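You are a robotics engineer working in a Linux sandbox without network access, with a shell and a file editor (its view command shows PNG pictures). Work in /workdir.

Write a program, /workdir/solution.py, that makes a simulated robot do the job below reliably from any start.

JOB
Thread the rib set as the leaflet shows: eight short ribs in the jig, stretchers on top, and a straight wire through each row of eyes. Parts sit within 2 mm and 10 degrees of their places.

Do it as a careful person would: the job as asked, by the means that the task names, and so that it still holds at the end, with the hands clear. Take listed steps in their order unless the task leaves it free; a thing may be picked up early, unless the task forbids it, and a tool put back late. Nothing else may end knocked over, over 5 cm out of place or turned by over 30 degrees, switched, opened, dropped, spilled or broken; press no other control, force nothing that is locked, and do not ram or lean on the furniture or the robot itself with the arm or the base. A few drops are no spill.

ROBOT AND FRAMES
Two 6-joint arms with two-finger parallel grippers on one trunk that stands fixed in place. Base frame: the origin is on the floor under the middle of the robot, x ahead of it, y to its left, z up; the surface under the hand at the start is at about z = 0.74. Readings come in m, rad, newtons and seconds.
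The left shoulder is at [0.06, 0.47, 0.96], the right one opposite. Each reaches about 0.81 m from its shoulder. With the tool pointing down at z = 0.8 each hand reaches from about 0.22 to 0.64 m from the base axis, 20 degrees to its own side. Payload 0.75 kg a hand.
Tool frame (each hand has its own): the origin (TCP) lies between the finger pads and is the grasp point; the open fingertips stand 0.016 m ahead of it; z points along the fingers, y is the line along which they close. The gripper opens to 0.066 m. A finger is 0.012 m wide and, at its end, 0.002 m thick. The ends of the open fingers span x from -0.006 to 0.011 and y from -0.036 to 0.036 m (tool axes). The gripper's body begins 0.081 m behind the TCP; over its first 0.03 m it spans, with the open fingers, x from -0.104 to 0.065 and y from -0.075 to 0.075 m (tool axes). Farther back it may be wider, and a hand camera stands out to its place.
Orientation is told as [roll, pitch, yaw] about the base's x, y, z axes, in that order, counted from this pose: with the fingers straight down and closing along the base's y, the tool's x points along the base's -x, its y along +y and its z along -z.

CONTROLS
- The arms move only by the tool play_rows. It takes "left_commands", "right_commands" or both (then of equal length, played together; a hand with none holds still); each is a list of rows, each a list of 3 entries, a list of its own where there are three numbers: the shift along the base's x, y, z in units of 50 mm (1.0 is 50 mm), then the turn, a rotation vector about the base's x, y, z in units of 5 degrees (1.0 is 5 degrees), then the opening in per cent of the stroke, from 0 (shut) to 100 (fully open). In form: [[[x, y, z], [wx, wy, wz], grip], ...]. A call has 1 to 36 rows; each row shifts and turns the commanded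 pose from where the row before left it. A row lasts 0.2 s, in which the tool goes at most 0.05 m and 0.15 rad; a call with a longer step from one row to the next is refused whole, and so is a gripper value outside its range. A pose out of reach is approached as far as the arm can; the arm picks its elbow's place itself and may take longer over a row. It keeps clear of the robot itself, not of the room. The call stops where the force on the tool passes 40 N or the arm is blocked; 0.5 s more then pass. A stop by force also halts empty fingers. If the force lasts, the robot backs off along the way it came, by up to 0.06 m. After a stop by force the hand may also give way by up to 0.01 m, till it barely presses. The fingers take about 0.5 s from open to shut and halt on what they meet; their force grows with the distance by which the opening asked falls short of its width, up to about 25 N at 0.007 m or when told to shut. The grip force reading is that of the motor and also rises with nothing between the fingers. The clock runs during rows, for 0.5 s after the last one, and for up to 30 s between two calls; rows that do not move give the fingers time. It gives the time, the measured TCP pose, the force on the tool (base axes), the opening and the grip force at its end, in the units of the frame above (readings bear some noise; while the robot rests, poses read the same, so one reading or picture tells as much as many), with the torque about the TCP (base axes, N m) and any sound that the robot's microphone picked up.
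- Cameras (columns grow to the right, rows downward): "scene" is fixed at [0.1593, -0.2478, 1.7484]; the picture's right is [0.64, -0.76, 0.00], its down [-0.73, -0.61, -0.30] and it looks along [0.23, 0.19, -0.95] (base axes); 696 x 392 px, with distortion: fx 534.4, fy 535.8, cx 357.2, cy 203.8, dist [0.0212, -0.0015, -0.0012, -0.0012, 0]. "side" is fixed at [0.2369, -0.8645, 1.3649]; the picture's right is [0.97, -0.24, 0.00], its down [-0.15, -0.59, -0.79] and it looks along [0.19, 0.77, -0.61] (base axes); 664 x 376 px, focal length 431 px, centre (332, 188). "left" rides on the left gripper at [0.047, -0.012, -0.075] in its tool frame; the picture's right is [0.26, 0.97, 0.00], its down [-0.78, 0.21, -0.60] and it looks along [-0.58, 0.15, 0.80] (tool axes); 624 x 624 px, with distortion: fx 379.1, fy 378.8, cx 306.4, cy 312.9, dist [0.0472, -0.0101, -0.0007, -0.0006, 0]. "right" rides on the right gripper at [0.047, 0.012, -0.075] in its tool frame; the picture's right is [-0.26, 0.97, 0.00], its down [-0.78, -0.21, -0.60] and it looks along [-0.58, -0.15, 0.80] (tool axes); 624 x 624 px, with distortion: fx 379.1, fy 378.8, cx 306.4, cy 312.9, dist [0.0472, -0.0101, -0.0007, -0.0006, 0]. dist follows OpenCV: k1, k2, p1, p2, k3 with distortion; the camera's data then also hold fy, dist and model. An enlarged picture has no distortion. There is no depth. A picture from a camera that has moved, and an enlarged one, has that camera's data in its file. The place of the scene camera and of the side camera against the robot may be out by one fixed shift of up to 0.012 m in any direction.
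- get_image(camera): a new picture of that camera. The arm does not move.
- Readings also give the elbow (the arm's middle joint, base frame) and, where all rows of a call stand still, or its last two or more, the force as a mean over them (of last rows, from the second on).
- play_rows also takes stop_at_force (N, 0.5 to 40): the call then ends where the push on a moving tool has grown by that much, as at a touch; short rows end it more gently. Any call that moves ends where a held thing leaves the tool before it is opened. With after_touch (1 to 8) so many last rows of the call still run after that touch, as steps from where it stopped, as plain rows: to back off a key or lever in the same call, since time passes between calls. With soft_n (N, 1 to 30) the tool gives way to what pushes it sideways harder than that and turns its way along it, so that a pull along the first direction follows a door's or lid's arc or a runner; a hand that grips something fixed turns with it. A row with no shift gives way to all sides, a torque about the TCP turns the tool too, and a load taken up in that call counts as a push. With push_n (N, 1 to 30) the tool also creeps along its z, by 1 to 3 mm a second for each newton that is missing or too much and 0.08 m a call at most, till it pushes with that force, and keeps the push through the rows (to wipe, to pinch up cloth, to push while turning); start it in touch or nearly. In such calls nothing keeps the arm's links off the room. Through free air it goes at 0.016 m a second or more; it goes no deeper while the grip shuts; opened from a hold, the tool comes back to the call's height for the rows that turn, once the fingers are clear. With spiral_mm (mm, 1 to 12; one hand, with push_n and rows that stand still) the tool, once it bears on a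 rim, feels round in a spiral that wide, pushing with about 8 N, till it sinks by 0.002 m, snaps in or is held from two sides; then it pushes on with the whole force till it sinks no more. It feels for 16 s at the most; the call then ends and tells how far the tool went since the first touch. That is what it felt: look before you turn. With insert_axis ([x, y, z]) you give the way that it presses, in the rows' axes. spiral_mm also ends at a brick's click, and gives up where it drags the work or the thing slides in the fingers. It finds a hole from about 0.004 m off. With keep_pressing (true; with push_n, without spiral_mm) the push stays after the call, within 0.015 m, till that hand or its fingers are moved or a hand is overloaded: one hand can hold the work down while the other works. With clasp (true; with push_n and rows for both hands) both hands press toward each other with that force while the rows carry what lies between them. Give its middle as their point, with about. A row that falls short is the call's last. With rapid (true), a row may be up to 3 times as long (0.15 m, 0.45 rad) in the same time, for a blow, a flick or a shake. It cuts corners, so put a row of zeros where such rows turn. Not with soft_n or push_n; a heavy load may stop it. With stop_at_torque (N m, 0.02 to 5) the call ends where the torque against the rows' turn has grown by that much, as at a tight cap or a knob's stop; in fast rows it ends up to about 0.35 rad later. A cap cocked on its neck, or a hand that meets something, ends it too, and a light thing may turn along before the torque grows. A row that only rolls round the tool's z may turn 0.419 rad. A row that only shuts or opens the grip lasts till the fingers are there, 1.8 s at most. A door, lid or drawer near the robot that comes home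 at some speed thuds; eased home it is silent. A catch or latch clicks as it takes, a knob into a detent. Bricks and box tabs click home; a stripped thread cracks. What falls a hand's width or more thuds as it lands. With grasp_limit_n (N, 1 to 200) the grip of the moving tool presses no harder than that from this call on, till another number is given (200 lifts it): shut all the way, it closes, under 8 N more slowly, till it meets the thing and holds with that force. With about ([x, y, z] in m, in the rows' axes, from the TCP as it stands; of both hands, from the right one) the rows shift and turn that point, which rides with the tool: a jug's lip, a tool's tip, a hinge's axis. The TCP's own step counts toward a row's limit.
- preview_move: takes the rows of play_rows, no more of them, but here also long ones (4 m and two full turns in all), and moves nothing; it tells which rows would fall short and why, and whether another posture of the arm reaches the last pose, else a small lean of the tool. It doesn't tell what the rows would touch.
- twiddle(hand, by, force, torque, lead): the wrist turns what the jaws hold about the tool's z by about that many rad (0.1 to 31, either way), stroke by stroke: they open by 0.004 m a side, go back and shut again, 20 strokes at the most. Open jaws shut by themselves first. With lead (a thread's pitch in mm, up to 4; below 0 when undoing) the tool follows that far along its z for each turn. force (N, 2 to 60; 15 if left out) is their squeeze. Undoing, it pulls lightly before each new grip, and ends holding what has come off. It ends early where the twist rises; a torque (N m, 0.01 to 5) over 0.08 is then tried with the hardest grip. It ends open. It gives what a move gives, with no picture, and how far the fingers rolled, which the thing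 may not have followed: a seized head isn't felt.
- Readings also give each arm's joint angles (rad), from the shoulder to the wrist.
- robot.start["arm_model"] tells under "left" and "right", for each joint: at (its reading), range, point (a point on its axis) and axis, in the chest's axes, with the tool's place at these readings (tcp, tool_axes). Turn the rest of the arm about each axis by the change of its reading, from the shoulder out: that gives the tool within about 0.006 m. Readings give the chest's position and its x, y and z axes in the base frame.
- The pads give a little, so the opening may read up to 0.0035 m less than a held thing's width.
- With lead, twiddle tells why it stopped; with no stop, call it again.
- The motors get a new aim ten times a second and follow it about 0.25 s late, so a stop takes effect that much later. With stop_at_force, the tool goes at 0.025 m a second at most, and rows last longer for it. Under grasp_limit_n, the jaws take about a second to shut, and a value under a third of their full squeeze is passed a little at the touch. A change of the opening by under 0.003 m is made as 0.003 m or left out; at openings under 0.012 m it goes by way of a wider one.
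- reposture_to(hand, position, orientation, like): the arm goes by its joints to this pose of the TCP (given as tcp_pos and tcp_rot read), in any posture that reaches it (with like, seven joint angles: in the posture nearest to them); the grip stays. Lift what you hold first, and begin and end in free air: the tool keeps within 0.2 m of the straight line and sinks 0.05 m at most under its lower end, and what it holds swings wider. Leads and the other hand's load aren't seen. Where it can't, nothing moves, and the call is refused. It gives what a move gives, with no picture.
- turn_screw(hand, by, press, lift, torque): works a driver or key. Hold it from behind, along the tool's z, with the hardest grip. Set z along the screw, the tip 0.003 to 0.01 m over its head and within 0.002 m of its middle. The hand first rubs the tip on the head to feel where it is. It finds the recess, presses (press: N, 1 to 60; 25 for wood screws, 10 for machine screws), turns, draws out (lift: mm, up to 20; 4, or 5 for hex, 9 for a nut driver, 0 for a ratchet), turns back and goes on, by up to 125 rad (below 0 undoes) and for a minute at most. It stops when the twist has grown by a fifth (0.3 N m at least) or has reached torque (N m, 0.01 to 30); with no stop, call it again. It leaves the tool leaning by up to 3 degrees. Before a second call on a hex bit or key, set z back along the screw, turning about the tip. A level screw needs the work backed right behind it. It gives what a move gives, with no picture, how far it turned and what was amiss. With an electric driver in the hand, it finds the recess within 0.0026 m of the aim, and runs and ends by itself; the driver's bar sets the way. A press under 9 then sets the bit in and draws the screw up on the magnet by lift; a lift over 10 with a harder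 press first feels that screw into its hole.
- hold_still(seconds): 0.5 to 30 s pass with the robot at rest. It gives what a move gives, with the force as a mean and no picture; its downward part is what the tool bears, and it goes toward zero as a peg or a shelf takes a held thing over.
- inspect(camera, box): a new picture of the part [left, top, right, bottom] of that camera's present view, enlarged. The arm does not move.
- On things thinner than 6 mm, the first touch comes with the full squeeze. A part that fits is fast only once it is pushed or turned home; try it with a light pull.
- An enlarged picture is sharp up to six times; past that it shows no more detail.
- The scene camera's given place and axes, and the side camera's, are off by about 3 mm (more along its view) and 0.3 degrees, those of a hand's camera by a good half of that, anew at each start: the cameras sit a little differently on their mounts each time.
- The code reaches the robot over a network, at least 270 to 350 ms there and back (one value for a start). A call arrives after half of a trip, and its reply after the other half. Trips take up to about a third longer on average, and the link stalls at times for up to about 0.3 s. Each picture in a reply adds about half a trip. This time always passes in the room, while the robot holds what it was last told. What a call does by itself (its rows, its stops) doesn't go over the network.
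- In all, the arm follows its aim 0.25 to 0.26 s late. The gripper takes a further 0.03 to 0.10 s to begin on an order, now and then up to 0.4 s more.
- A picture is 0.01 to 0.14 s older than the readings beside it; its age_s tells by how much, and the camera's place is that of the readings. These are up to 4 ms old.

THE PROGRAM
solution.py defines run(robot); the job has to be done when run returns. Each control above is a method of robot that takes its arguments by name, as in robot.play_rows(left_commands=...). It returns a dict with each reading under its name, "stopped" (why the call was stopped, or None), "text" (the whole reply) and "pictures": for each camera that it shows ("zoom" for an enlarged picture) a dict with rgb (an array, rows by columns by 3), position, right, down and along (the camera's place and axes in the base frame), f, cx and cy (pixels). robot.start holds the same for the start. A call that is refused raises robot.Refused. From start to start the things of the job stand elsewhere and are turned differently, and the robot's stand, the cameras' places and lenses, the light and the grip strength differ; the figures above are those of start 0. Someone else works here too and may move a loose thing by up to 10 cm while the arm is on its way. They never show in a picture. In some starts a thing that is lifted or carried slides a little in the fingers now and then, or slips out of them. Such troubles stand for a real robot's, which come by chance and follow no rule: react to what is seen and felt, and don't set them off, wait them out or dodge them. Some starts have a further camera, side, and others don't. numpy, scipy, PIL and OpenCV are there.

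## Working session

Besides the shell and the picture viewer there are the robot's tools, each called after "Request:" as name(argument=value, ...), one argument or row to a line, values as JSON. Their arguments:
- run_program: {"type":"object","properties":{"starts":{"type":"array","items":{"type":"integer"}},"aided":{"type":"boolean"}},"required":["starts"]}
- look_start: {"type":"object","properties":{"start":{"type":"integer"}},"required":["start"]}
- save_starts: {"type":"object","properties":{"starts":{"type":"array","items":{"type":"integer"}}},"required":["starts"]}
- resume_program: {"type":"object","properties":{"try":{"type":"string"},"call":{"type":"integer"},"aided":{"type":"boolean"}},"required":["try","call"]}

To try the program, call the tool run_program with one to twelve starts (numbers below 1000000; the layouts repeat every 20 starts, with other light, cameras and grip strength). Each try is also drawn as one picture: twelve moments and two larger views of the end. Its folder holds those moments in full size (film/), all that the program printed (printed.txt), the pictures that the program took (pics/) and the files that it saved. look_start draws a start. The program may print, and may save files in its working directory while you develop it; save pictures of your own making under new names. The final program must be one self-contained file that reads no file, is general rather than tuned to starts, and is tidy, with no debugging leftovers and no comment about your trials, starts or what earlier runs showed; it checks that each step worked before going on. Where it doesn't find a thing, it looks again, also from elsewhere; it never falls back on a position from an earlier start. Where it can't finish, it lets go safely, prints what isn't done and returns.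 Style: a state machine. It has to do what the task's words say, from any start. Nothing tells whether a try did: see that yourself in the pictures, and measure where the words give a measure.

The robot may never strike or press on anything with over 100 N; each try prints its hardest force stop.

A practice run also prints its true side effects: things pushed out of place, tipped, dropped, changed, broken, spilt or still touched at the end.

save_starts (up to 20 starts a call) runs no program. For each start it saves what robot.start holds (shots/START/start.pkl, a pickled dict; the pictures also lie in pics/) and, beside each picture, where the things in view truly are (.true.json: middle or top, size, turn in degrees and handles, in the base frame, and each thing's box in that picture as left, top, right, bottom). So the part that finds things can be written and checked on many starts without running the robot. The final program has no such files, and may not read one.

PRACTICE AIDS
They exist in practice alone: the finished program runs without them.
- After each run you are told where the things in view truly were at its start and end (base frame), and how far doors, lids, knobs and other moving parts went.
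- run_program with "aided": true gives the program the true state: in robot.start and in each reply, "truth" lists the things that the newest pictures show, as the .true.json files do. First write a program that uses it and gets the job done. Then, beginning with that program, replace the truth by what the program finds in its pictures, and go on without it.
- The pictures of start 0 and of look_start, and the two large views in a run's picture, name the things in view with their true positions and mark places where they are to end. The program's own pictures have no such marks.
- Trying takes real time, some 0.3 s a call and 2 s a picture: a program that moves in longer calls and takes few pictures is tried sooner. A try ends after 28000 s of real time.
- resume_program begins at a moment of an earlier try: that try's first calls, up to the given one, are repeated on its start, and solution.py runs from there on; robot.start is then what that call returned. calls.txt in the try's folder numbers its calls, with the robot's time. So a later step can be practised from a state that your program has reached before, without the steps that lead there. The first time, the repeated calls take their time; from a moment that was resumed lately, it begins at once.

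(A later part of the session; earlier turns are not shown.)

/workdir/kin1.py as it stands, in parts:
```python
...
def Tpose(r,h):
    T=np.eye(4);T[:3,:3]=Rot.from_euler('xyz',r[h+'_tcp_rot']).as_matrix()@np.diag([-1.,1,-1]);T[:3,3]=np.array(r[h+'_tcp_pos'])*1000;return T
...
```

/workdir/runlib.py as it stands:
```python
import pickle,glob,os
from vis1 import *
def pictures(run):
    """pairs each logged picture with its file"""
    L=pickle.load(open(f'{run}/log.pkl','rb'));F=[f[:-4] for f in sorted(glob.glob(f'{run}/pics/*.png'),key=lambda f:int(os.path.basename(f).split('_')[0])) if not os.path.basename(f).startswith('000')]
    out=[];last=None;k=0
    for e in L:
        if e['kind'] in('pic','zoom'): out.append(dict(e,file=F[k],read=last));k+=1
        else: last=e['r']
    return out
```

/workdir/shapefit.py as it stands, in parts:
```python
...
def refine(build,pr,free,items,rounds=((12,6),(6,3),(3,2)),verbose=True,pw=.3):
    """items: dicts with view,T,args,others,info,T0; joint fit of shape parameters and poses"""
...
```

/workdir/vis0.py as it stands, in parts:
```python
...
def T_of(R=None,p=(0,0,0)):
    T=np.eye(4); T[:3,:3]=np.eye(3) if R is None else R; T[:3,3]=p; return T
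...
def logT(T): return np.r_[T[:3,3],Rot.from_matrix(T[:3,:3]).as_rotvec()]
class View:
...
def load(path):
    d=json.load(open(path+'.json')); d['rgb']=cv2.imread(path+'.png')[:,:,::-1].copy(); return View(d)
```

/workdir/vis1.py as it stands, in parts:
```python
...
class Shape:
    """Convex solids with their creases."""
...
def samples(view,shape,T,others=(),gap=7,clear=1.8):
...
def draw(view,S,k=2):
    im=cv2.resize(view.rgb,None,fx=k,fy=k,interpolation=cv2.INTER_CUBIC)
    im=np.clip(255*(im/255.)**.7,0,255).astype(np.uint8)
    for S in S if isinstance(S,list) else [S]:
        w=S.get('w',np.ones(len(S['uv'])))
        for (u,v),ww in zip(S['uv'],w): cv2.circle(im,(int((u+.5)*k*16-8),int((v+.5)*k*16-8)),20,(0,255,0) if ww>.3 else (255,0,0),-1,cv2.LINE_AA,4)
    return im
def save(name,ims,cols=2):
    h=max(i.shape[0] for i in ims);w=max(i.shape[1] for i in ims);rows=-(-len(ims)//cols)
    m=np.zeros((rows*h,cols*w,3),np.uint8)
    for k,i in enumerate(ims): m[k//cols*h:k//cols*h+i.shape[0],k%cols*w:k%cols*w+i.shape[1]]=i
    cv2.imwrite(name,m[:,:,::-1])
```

View /workdir/tmp/m.png

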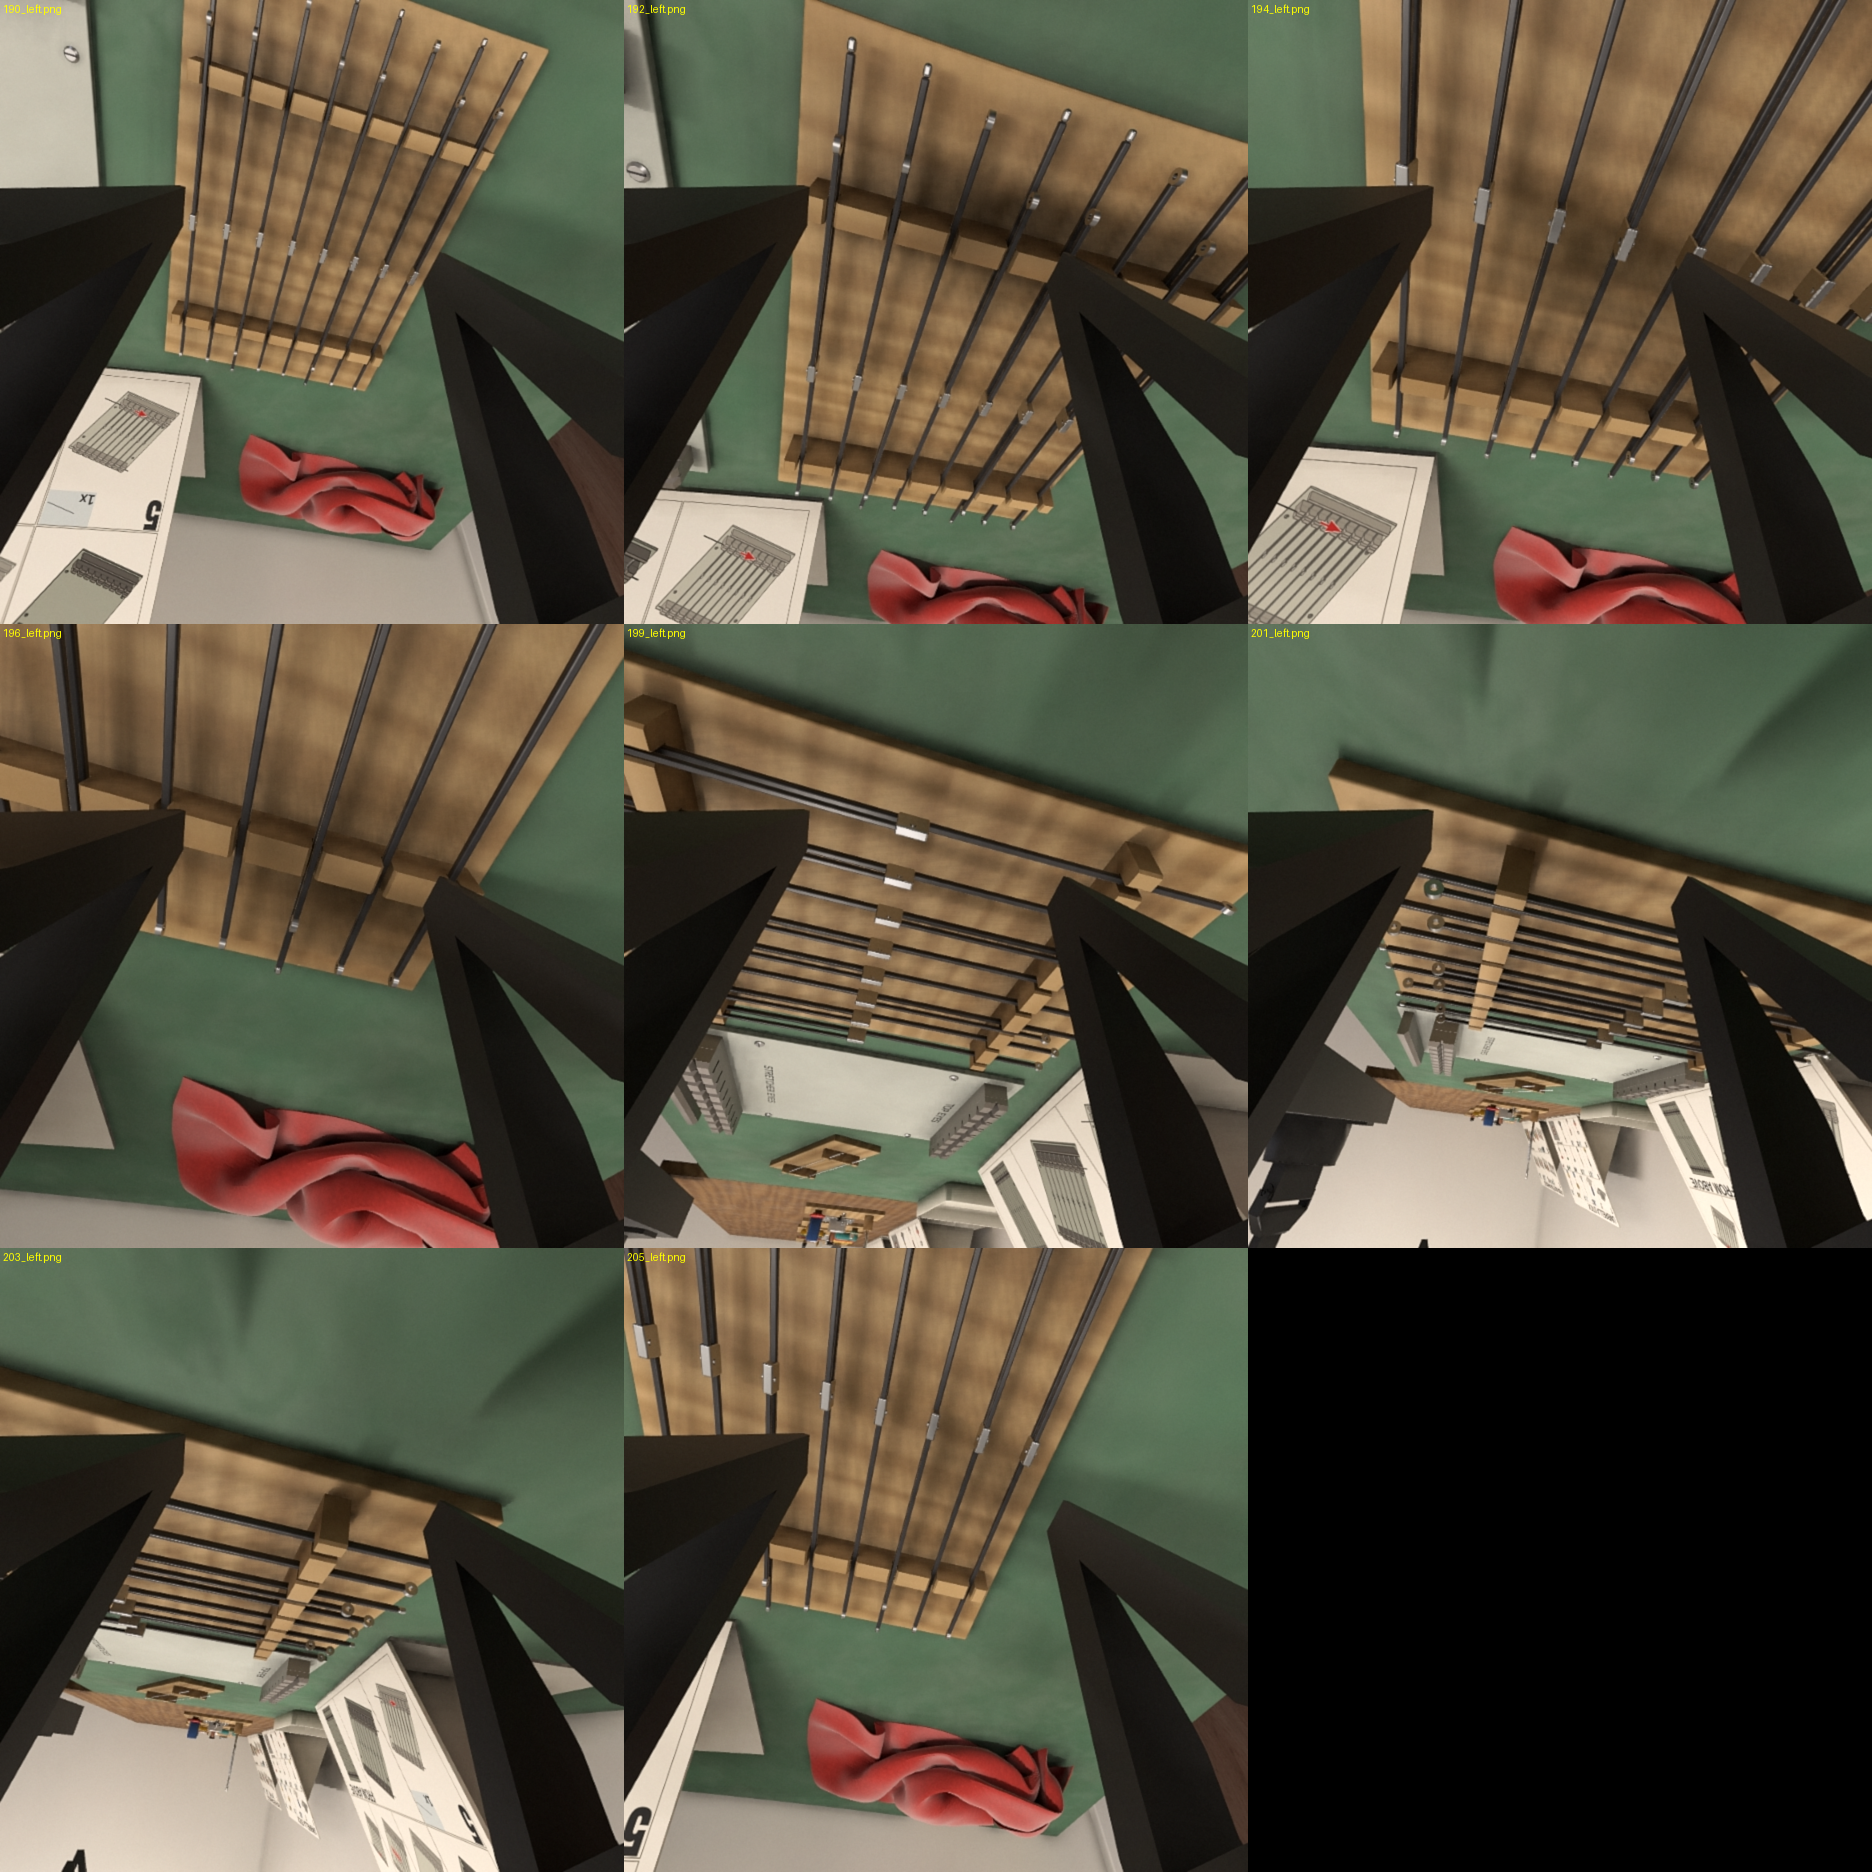

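View /workdir/tmp/m2.png

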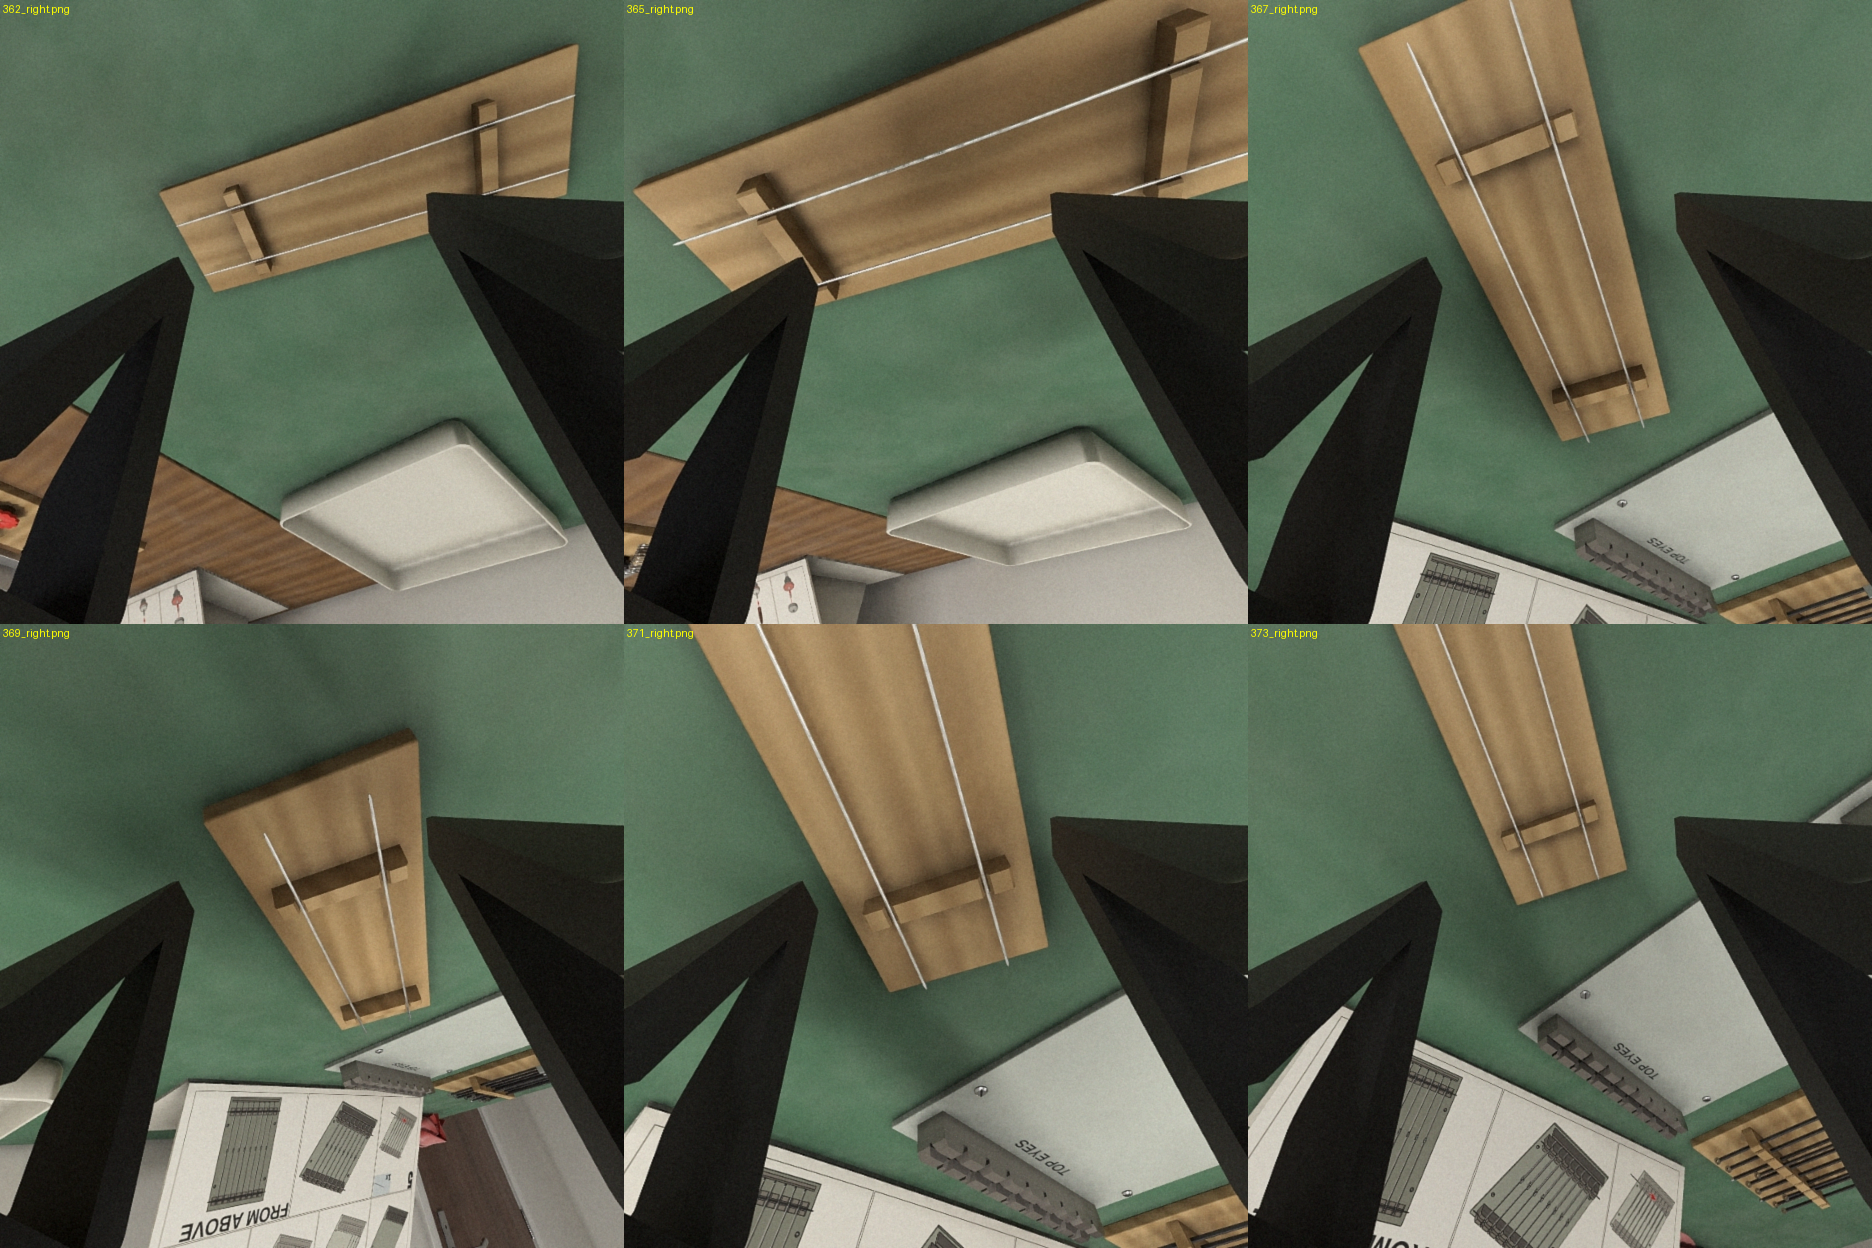

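```bash
cd /workdir && python -c "
from vis1 import *
P='runs/004_start3/pics/'
ims=[]
for k in ['146_left','151_left','152_zoom','154_left','157_left','158_zoom','161_zoom','163_zoom','164_zoom']:
    v=load(P+k); ims.append(np.clip(255*(v.rgb/160.)**.6,0,255).astype(np.uint8))
save('tmp/m.png',ims,3)"; python fing.py
```

```text
left [[  0.256  -0.776  -0.577  47.217]
 [  0.967   0.206   0.152 -12.494]
 [  0.001  -0.597   0.802 -76.006]] [0.544 0.488 0.371 0.001 0.001 0.001]
right [[ -0.256  -0.776  -0.577  47.213]
 [  0.967  -0.205  -0.153  12.503]
 [  0.001  -0.597   0.802 -73.762]] [0.44  0.446 0.321 0.001 0.001 0.001]
9 -33 [  9.868 -33.     16.765] [ 10.176 -32.831  16.   ]
9 -33 [ -0.6   -33.     17.191] [  0.011 -32.738  16.   ]
10 33 [10.971 33.    13.487] [ 9.953 34.278 16.   ]
10 33 [ 1.061 33.    13.468] [-0.245 34.287 16.   ]
6 3 [11.458  3.    12.29 ] [ 9.955  3.651 16.   ]
6 3 [ 1.97   3.    11.805] [-0.191  3.74  16.   ]
6 -3 [12.761 -3.     9.569] [10.172 -2.287 16.   ]
4 -8.3 [10.135 -8.3   15.734] [10.027 -8.288 16.   ]
4 8.3 [11.526  8.3   11.484] [ 9.684  9.373 16.   ]
4 8.3 [ 2.498  8.3   10.542] [-0.322  9.611 16.   ]
```

View /workdir/tmp/m.png

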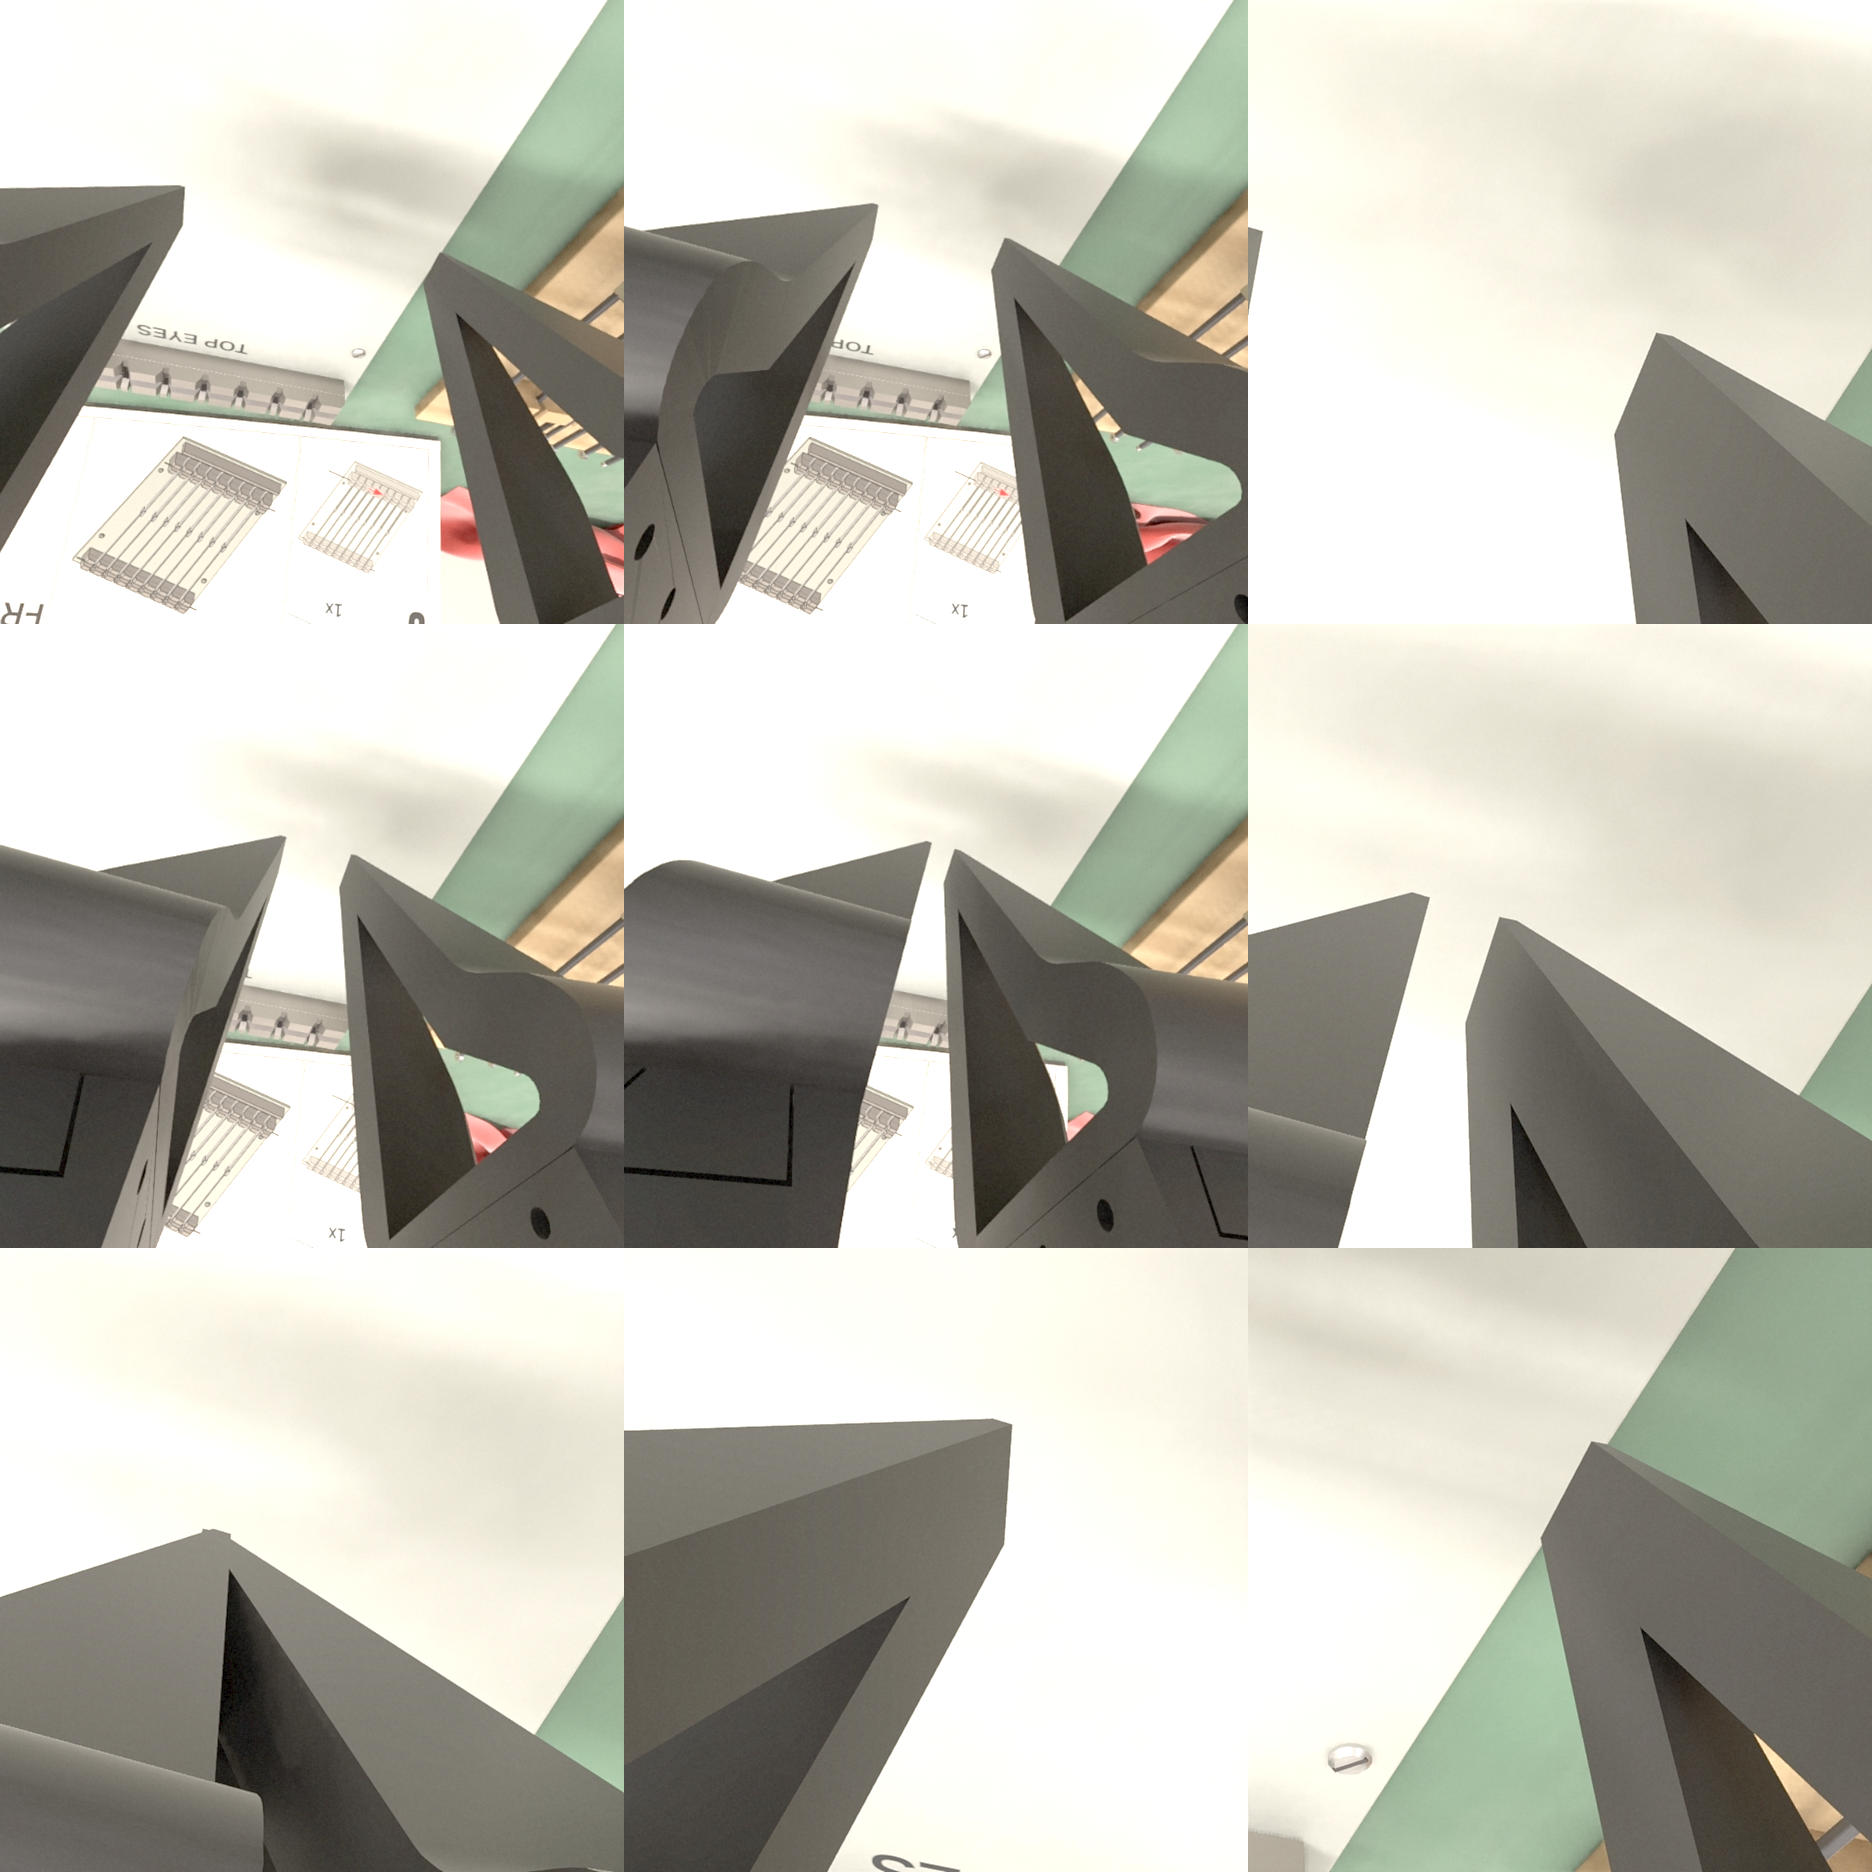

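```bash
cd /workdir && cat > fing2.py <<'EOF'
from shapefit import *
from runlib import *
from kin1 import Tpose
np.set_printoptions(precision=2,suppress=True,linewidth=170)
M=pickle.load(open('tmp/mount.pkl','rb'))
def fingers(p,w):
    S=[]
    for s in (-1,1):
        L=50;y=w/2+p['y0'];z=p['z0']
        S.append(([(x,s*yy,z) for x in (p['x0'],p['x1']) for yy in (y,y+p['t0'])]+[(x,s*yy,z-L) for x in (p['x0']-p['a0'],p['x1']+p['a1']) for yy in (y+p['y1'],y+p['t1'])],3))
    return S
def knuckles(w):
    S=[]
    for s in (-1,1):
        y=w/2
        S.append(([(x,s*yy,z) for x,z in ((18,-25),(27,-35),(31,-48),(31,-70),(-22,-70),(-14,-33)) for yy in (y-.5,y+32)],9))
    return Shape(S)
if __name__=='__main__':
    pr=dict(x0=0,x1=10,z0=16,y0=0,y1=0,t0=1.3,t1=25,a0=13,a1=9)
    P=[p for p in pictures('runs/004_start3') if p['tag'].startswith('finger')]
    for p in P: print(p['file'],p['read'][p['cam']+'_gripper_width'])
    ims=[]
    for p in P[:9]:
        v=load(p['file']);h=p['cam'];w=p['read'][h+'_gripper_width']*1000;T=inv(M[h])@T_of(None,(0,.7,0))
        ims.append(draw(v,[samples(v,Shape(fingers(pr,w)),T,[(knuckles(w),T)],gap=5),dict(samples(v,knuckles(w),T,gap=5),w=np.zeros(5000))],1))
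    save('tmp/m.png',ims,3)
EOF
python fing2.py
```

```text
runs/004_start3/pics/146_left 0.066
runs/004_start3/pics/149_left 0.05
runs/004_start3/pics/151_left 0.033
runs/004_start3/pics/152_zoom 0.033
runs/004_start3/pics/154_left 0.017
runs/004_start3/pics/157_left 0.006
runs/004_start3/pics/158_zoom 0.006
runs/004_start3/pics/160_left 0.0
runs/004_start3/pics/161_zoom 0.0
runs/004_start3/pics/163_zoom 0.0659
runs/004_start3/pics/164_zoom 0.0659
runs/004_start3/pics/338_right 0.066
runs/004_start3/pics/340_right 0.05
runs/004_start3/pics/342_right 0.033
runs/004_start3/pics/344_right 0.0159
runs/004_start3/pics/346_right 0.006
runs/004_start3/pics/348_right 0.0
```

View /workdir/tmp/m.png

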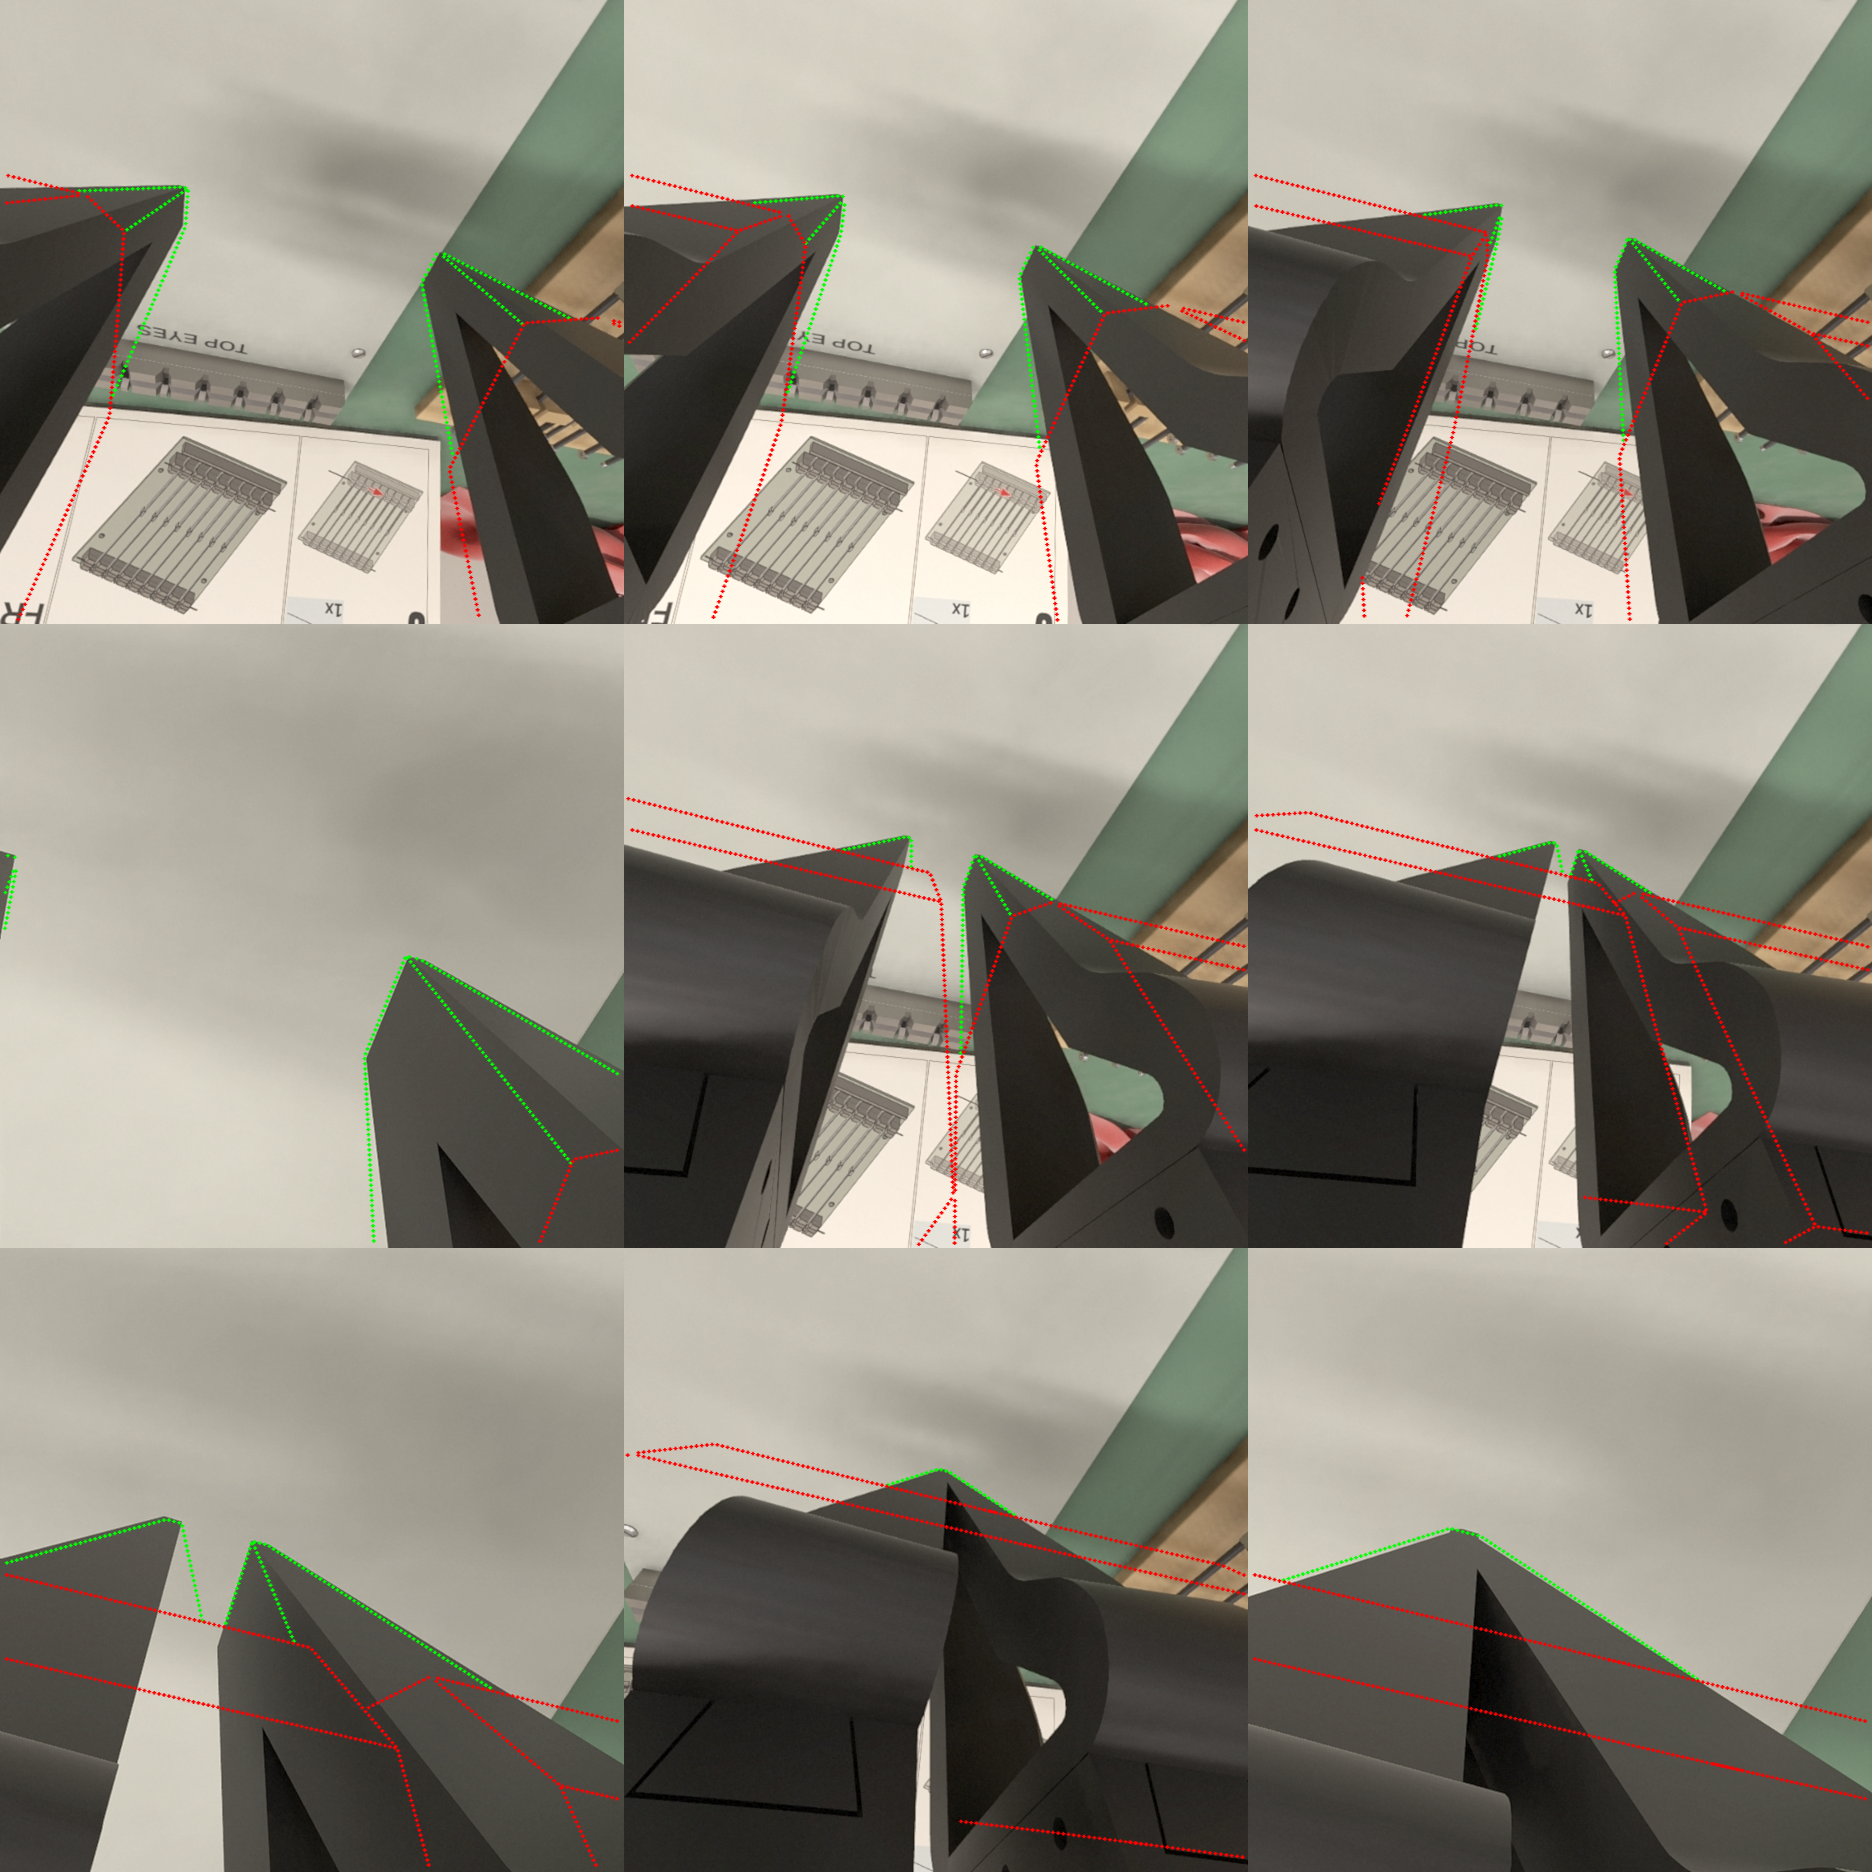

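```bash
cd /workdir && cat > fing3.py <<'EOF'
from fing2 import *
def knuckles(w):
    S=[]
    for s in (-1,1):
        y=w/2
        S.append(([(x,s*yy,z) for x,z in ((17,-28),(23,-38),(26,-48),(26,-70),(-22,-70),(-13,-32)) for yy in (y+(16-z)*.07,y+34)],9))
    return Shape(S)
pr=dict(x0=0,x1=10,z0=16,y0=0,y1=4,t0=1.3,t1=25,a0=13,a1=9)
P=[p for p in pictures('runs/004_start3') if p['tag'].startswith('finger') and p['tag']!='finger 0']
items=[]
for p in P:
    v=load(p['file']);h=p['cam'];w=p['read'][h+'_gripper_width']*1000;T=inv(M[h])
    items.append(dict(view=v,T=T,T0=T,args=(w,),others=[(knuckles(w),T)],info=np.diag(1/np.r_[[1.]*3,[.003]*3]**2),h=h,name=p['file'][-9:]))
for s in range(20):
    st=pickle.load(open(f'shots/{s}/start.pkl','rb'))
    for h in ('left','right'):
        v=View(st['pictures'][h]);T=inv(M[h]);w=66.
        items.append(dict(view=v,T=T,T0=T,args=(w,),others=[(knuckles(w),T)],info=np.diag(1/np.r_[[1.]*3,[.003]*3]**2),h=h,name=s,given=inv(Tpose(st,h))@v.T))
refine(fingers,pr,list(pr),items,((12,6),(6,3),(3,2),(3,2),(3,2)),pw=1)
for it in items:
    m=inv(it['T']);h=it['h']
    print(it['name'],h,m[:3,3]-M[h][:3,3],np.degrees(logT(m@inv(M[h]))[3:]),it['given'][:3,3]-M[h][:3,3] if 'given' in it else '',round(it['S']['w'].mean(),2))
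save('tmp/m.png',[draw(it['view'],[it['S'],dict(samples(it['view'],*it['others'][0],gap=5),w=np.zeros(5000))],1) for it in items[:7]+items[15:17]],3)
print(pr)
EOF
python fing3.py
```

```text
rms 1.301 step 1.364
rms 0.676 step 0.494
rms 0.464 step 0.278
rms 0.433 step 0.298
rms 0.422 step 0.237
x0=-0.91(0.23), x1=9.19(0.17), z0=15.97(0.25), y0=0.30(0.07), y1=3.61(0.12), t0=1.18(0.21), t1=22.79(0.26), a0=14.23(0.33), a1=10.13(0.10)
/146_left left [-0.88 -0.27 -0.3 ] [ 0.01 -0.04 -0.  ]  0.47
/149_left left [-0.87 -0.2  -0.26] [ 0.01 -0.03  0.01]  0.49
/151_left left [-0.85 -0.25 -0.27] [ 0.01 -0.03  0.02]  0.44
/152_zoom left [-0.84 -0.66 -0.25] [0.   0.02 0.02]  0.59
/154_left left [-0.86 -0.32 -0.22] [ 0.02 -0.02  0.01]  0.54
/157_left left [-0.82 -0.37 -0.26] [ 0.01 -0.02  0.02]  0.54
/158_zoom left [-0.88 -0.41 -0.28] [-0.03  0.02  0.03]  0.56
/163_zoom left [-0.95 -0.48 -0.33] [ 0.01 -0.06  0.02]  0.53
/164_zoom left [-0.92 -0.29 -0.2 ] [ 0.   -0.01  0.01]  0.53
338_right right [ 0.04  0.02 -0.02] [ 0.01 -0.   -0.03]  0.3
340_right right [0.01 0.17 0.02] [ 0.   -0.01 -0.02]  0.36
342_right right [-0.04  0.21  0.  ] [-0.   -0.01 -0.01]  0.39
344_right right [-0.1   0.17 -0.06] [ 0.01 -0.01 -0.02]  0.6
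346_right right [-0.16  0.22 -0.04] [-0.01 -0.   -0.01]  0.6
0 left [-0.43  0.37 -0.09] [-0.01 -0.01 -0.01] [0.54 0.5  0.21] 0.04
0 right [0.87 0.33 0.25] [-0.    0.03 -0.04] [-0.58  0.23 -0.11] 0.23
1 left [1.02 0.86 0.22] [-0.02  0.04 -0.06] [-0.23  0.82 -0.13] 0.23
1 right [-0.85  0.47 -0.41] [-0.01 -0.03 -0.01] [-0.35 -0.27  0.1 ] 0.57
2 left [ 0.97 -0.    0.39] [ 0.    0.04 -0.02] [ 0.79 -0.67 -0.48] 0.32
2 right [0.74 0.15 0.16] [ 0.    0.02 -0.02] [-0.    0.69  0.13] 0.34
3 left [-0.84 -0.26 -0.34] [ 0.01 -0.04 -0.  ] [0.36 0.34 0.15] 0.46
3 right [ 0.04  0.09 -0.03] [ 0.   -0.01 -0.02] [-0.45 -0.14 -0.26] 0.34
4 left [ 1.22 -0.29 -0.02] [ 0.02  0.04 -0.03] [ 0.32  0.92 -0.03] 0.31
4 right [ 0.13 -0.34 -0.16] [ 0.01 -0.    0.03] [-0.57 -0.36  0.27] 0.31
5 left [ 1.02 -0.96  0.06] [0.02 0.04 0.03] [-0.44  0.53  0.05] 0.36
5 right [-0.84 -0.59 -0.05] [ 0.02 -0.03 -0.  ] [-0.17 -0.28  0.07] 0.25
6 left [-0.49  1.36 -0.1 ] [-0.04 -0.02 -0.05] [ 0.41 -0.46  0.03] 0.06
6 right [ 0.76 -1.27  0.59] [0.02 0.04 0.08] [ 0.11  0.69 -0.38] 0.3
7 left [-0.31  1.01  0.08] [-0.03 -0.01 -0.04] [-0.59  0.44 -0.26] 0.14
7 right [-0.77  0.87 -0.32] [-0.02 -0.03 -0.05] [ 0.89 -0.16  0.88] 0.24
8 left [0.82 0.58 0.42] [-0.03  0.04 -0.01] [ 0.72 -0.64  0.32] 0.25
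8 right [0.64 0.78 0.12] [-0.03  0.03 -0.03] [0.15 0.59 0.24] 0.27
9 left [ 1.43 -0.69  0.48] [0.01 0.06 0.04] [-0.64  0.47  0.09] 0.22
9 right [ 0.37 -1.03  0.26] [0.03 0.02 0.06] [-0.24 -0.87  0.08] 0.24
10 left [0.73 0.99 0.38] [-0.02  0.03 -0.06] [ 0.38  0.57 -0.12] 0.18
10 right [-0.35  0.38 -0.1 ] [ 0.   -0.01 -0.05] [-0.78  0.02  0.05] 0.32
11 left [ 1.16 -0.21  0.35] [ 0.01  0.04 -0.  ] [ 0.5  -0.24  0.35] 0.24
11 right [ 0.18 -1.34 -0.25] [ 0.04 -0.    0.08] [ 0.4   0.37 -0.15] 0.39
12 left [ 0.06 -0.53  0.09] [0.01 0.   0.04] [-0.82  0.03  0.11] 0.31
12 right [-1.31 -1.49 -0.36] [ 0.04 -0.06  0.07] [ 0.53 -0.41 -0.05] 0.3
13 left [ 0.81 -1.14  0.13] [0.03 0.02 0.04] [ 0.35 -0.63 -0.03] 0.17
13 right [-0.65 -1.13 -0.09] [ 0.04 -0.02  0.03] [0.27 0.47 0.1 ] 0.09
14 left [ 0.04 -0.22 -0.04] [0.01 0.   0.01] [-0.68 -0.13 -0.09] 0.12
14 right [-1.02  0.57 -0.39] [-0.01 -0.04 -0.05] [ 0.26 -0.36 -0.13] 0.26
15 left [0.71 0.26 0.26] [-0.01  0.03 -0.02] [-0.86 -0.48  0.18] 0.46
15 right [-0.29 -0.81  0.  ] [ 0.03 -0.01  0.03] [ 0.56 -0.17 -0.22] 0.13
16 left [ 0.69 -0.35 -0.04] [ 0.02  0.02 -0.03] [-0.14  0.59 -0.01] 0.22
16 right [0.37 0.05 0.12] [ 0.    0.02 -0.02] [-0.67 -0.14 -0.11] 0.26
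17 left [ 0.75 -0.24  0.17] [0.   0.03 0.02] [ 0.19 -0.77 -0.12] 0.22
17 right [-0.09 -0.39  0.06] [ 0.01 -0.    0.01] [ 0.11  0.1  -0.41] 0.11
18 left [ 0.57 -0.32  0.16] [-0.    0.02  0.01] [-0.79 -0.82 -0.18] 0.16
18 right [-0.29 -0.69 -0.27] [ 0.02 -0.03  0.04] [ 0.76 -0.57  0.27] 0.36
19 left [0.51 0.63 0.21] [-0.02  0.02 -0.04] [ 0.63 -0.35 -0.03] 0.21
19 right [0.44 0.15 0.25] [-0.01  0.02  0.01] [-0.21  0.57 -0.34] 0.27
{'x0': np.float64(-0.905303314349201), 'x1': np.float64(9.186302020002712), 'z0': np.float64(15.967654550936135), 'y0': np.float64(0.299137642933094), 'y1': np.float64(3.6145260361589475), 't0': np.float64(1.1774440912780455), 't1': np.float64(22.785477317450376), 'a0': np.float64(14.233407672828134), 'a1': np.float64(10.134170782255984)}
```

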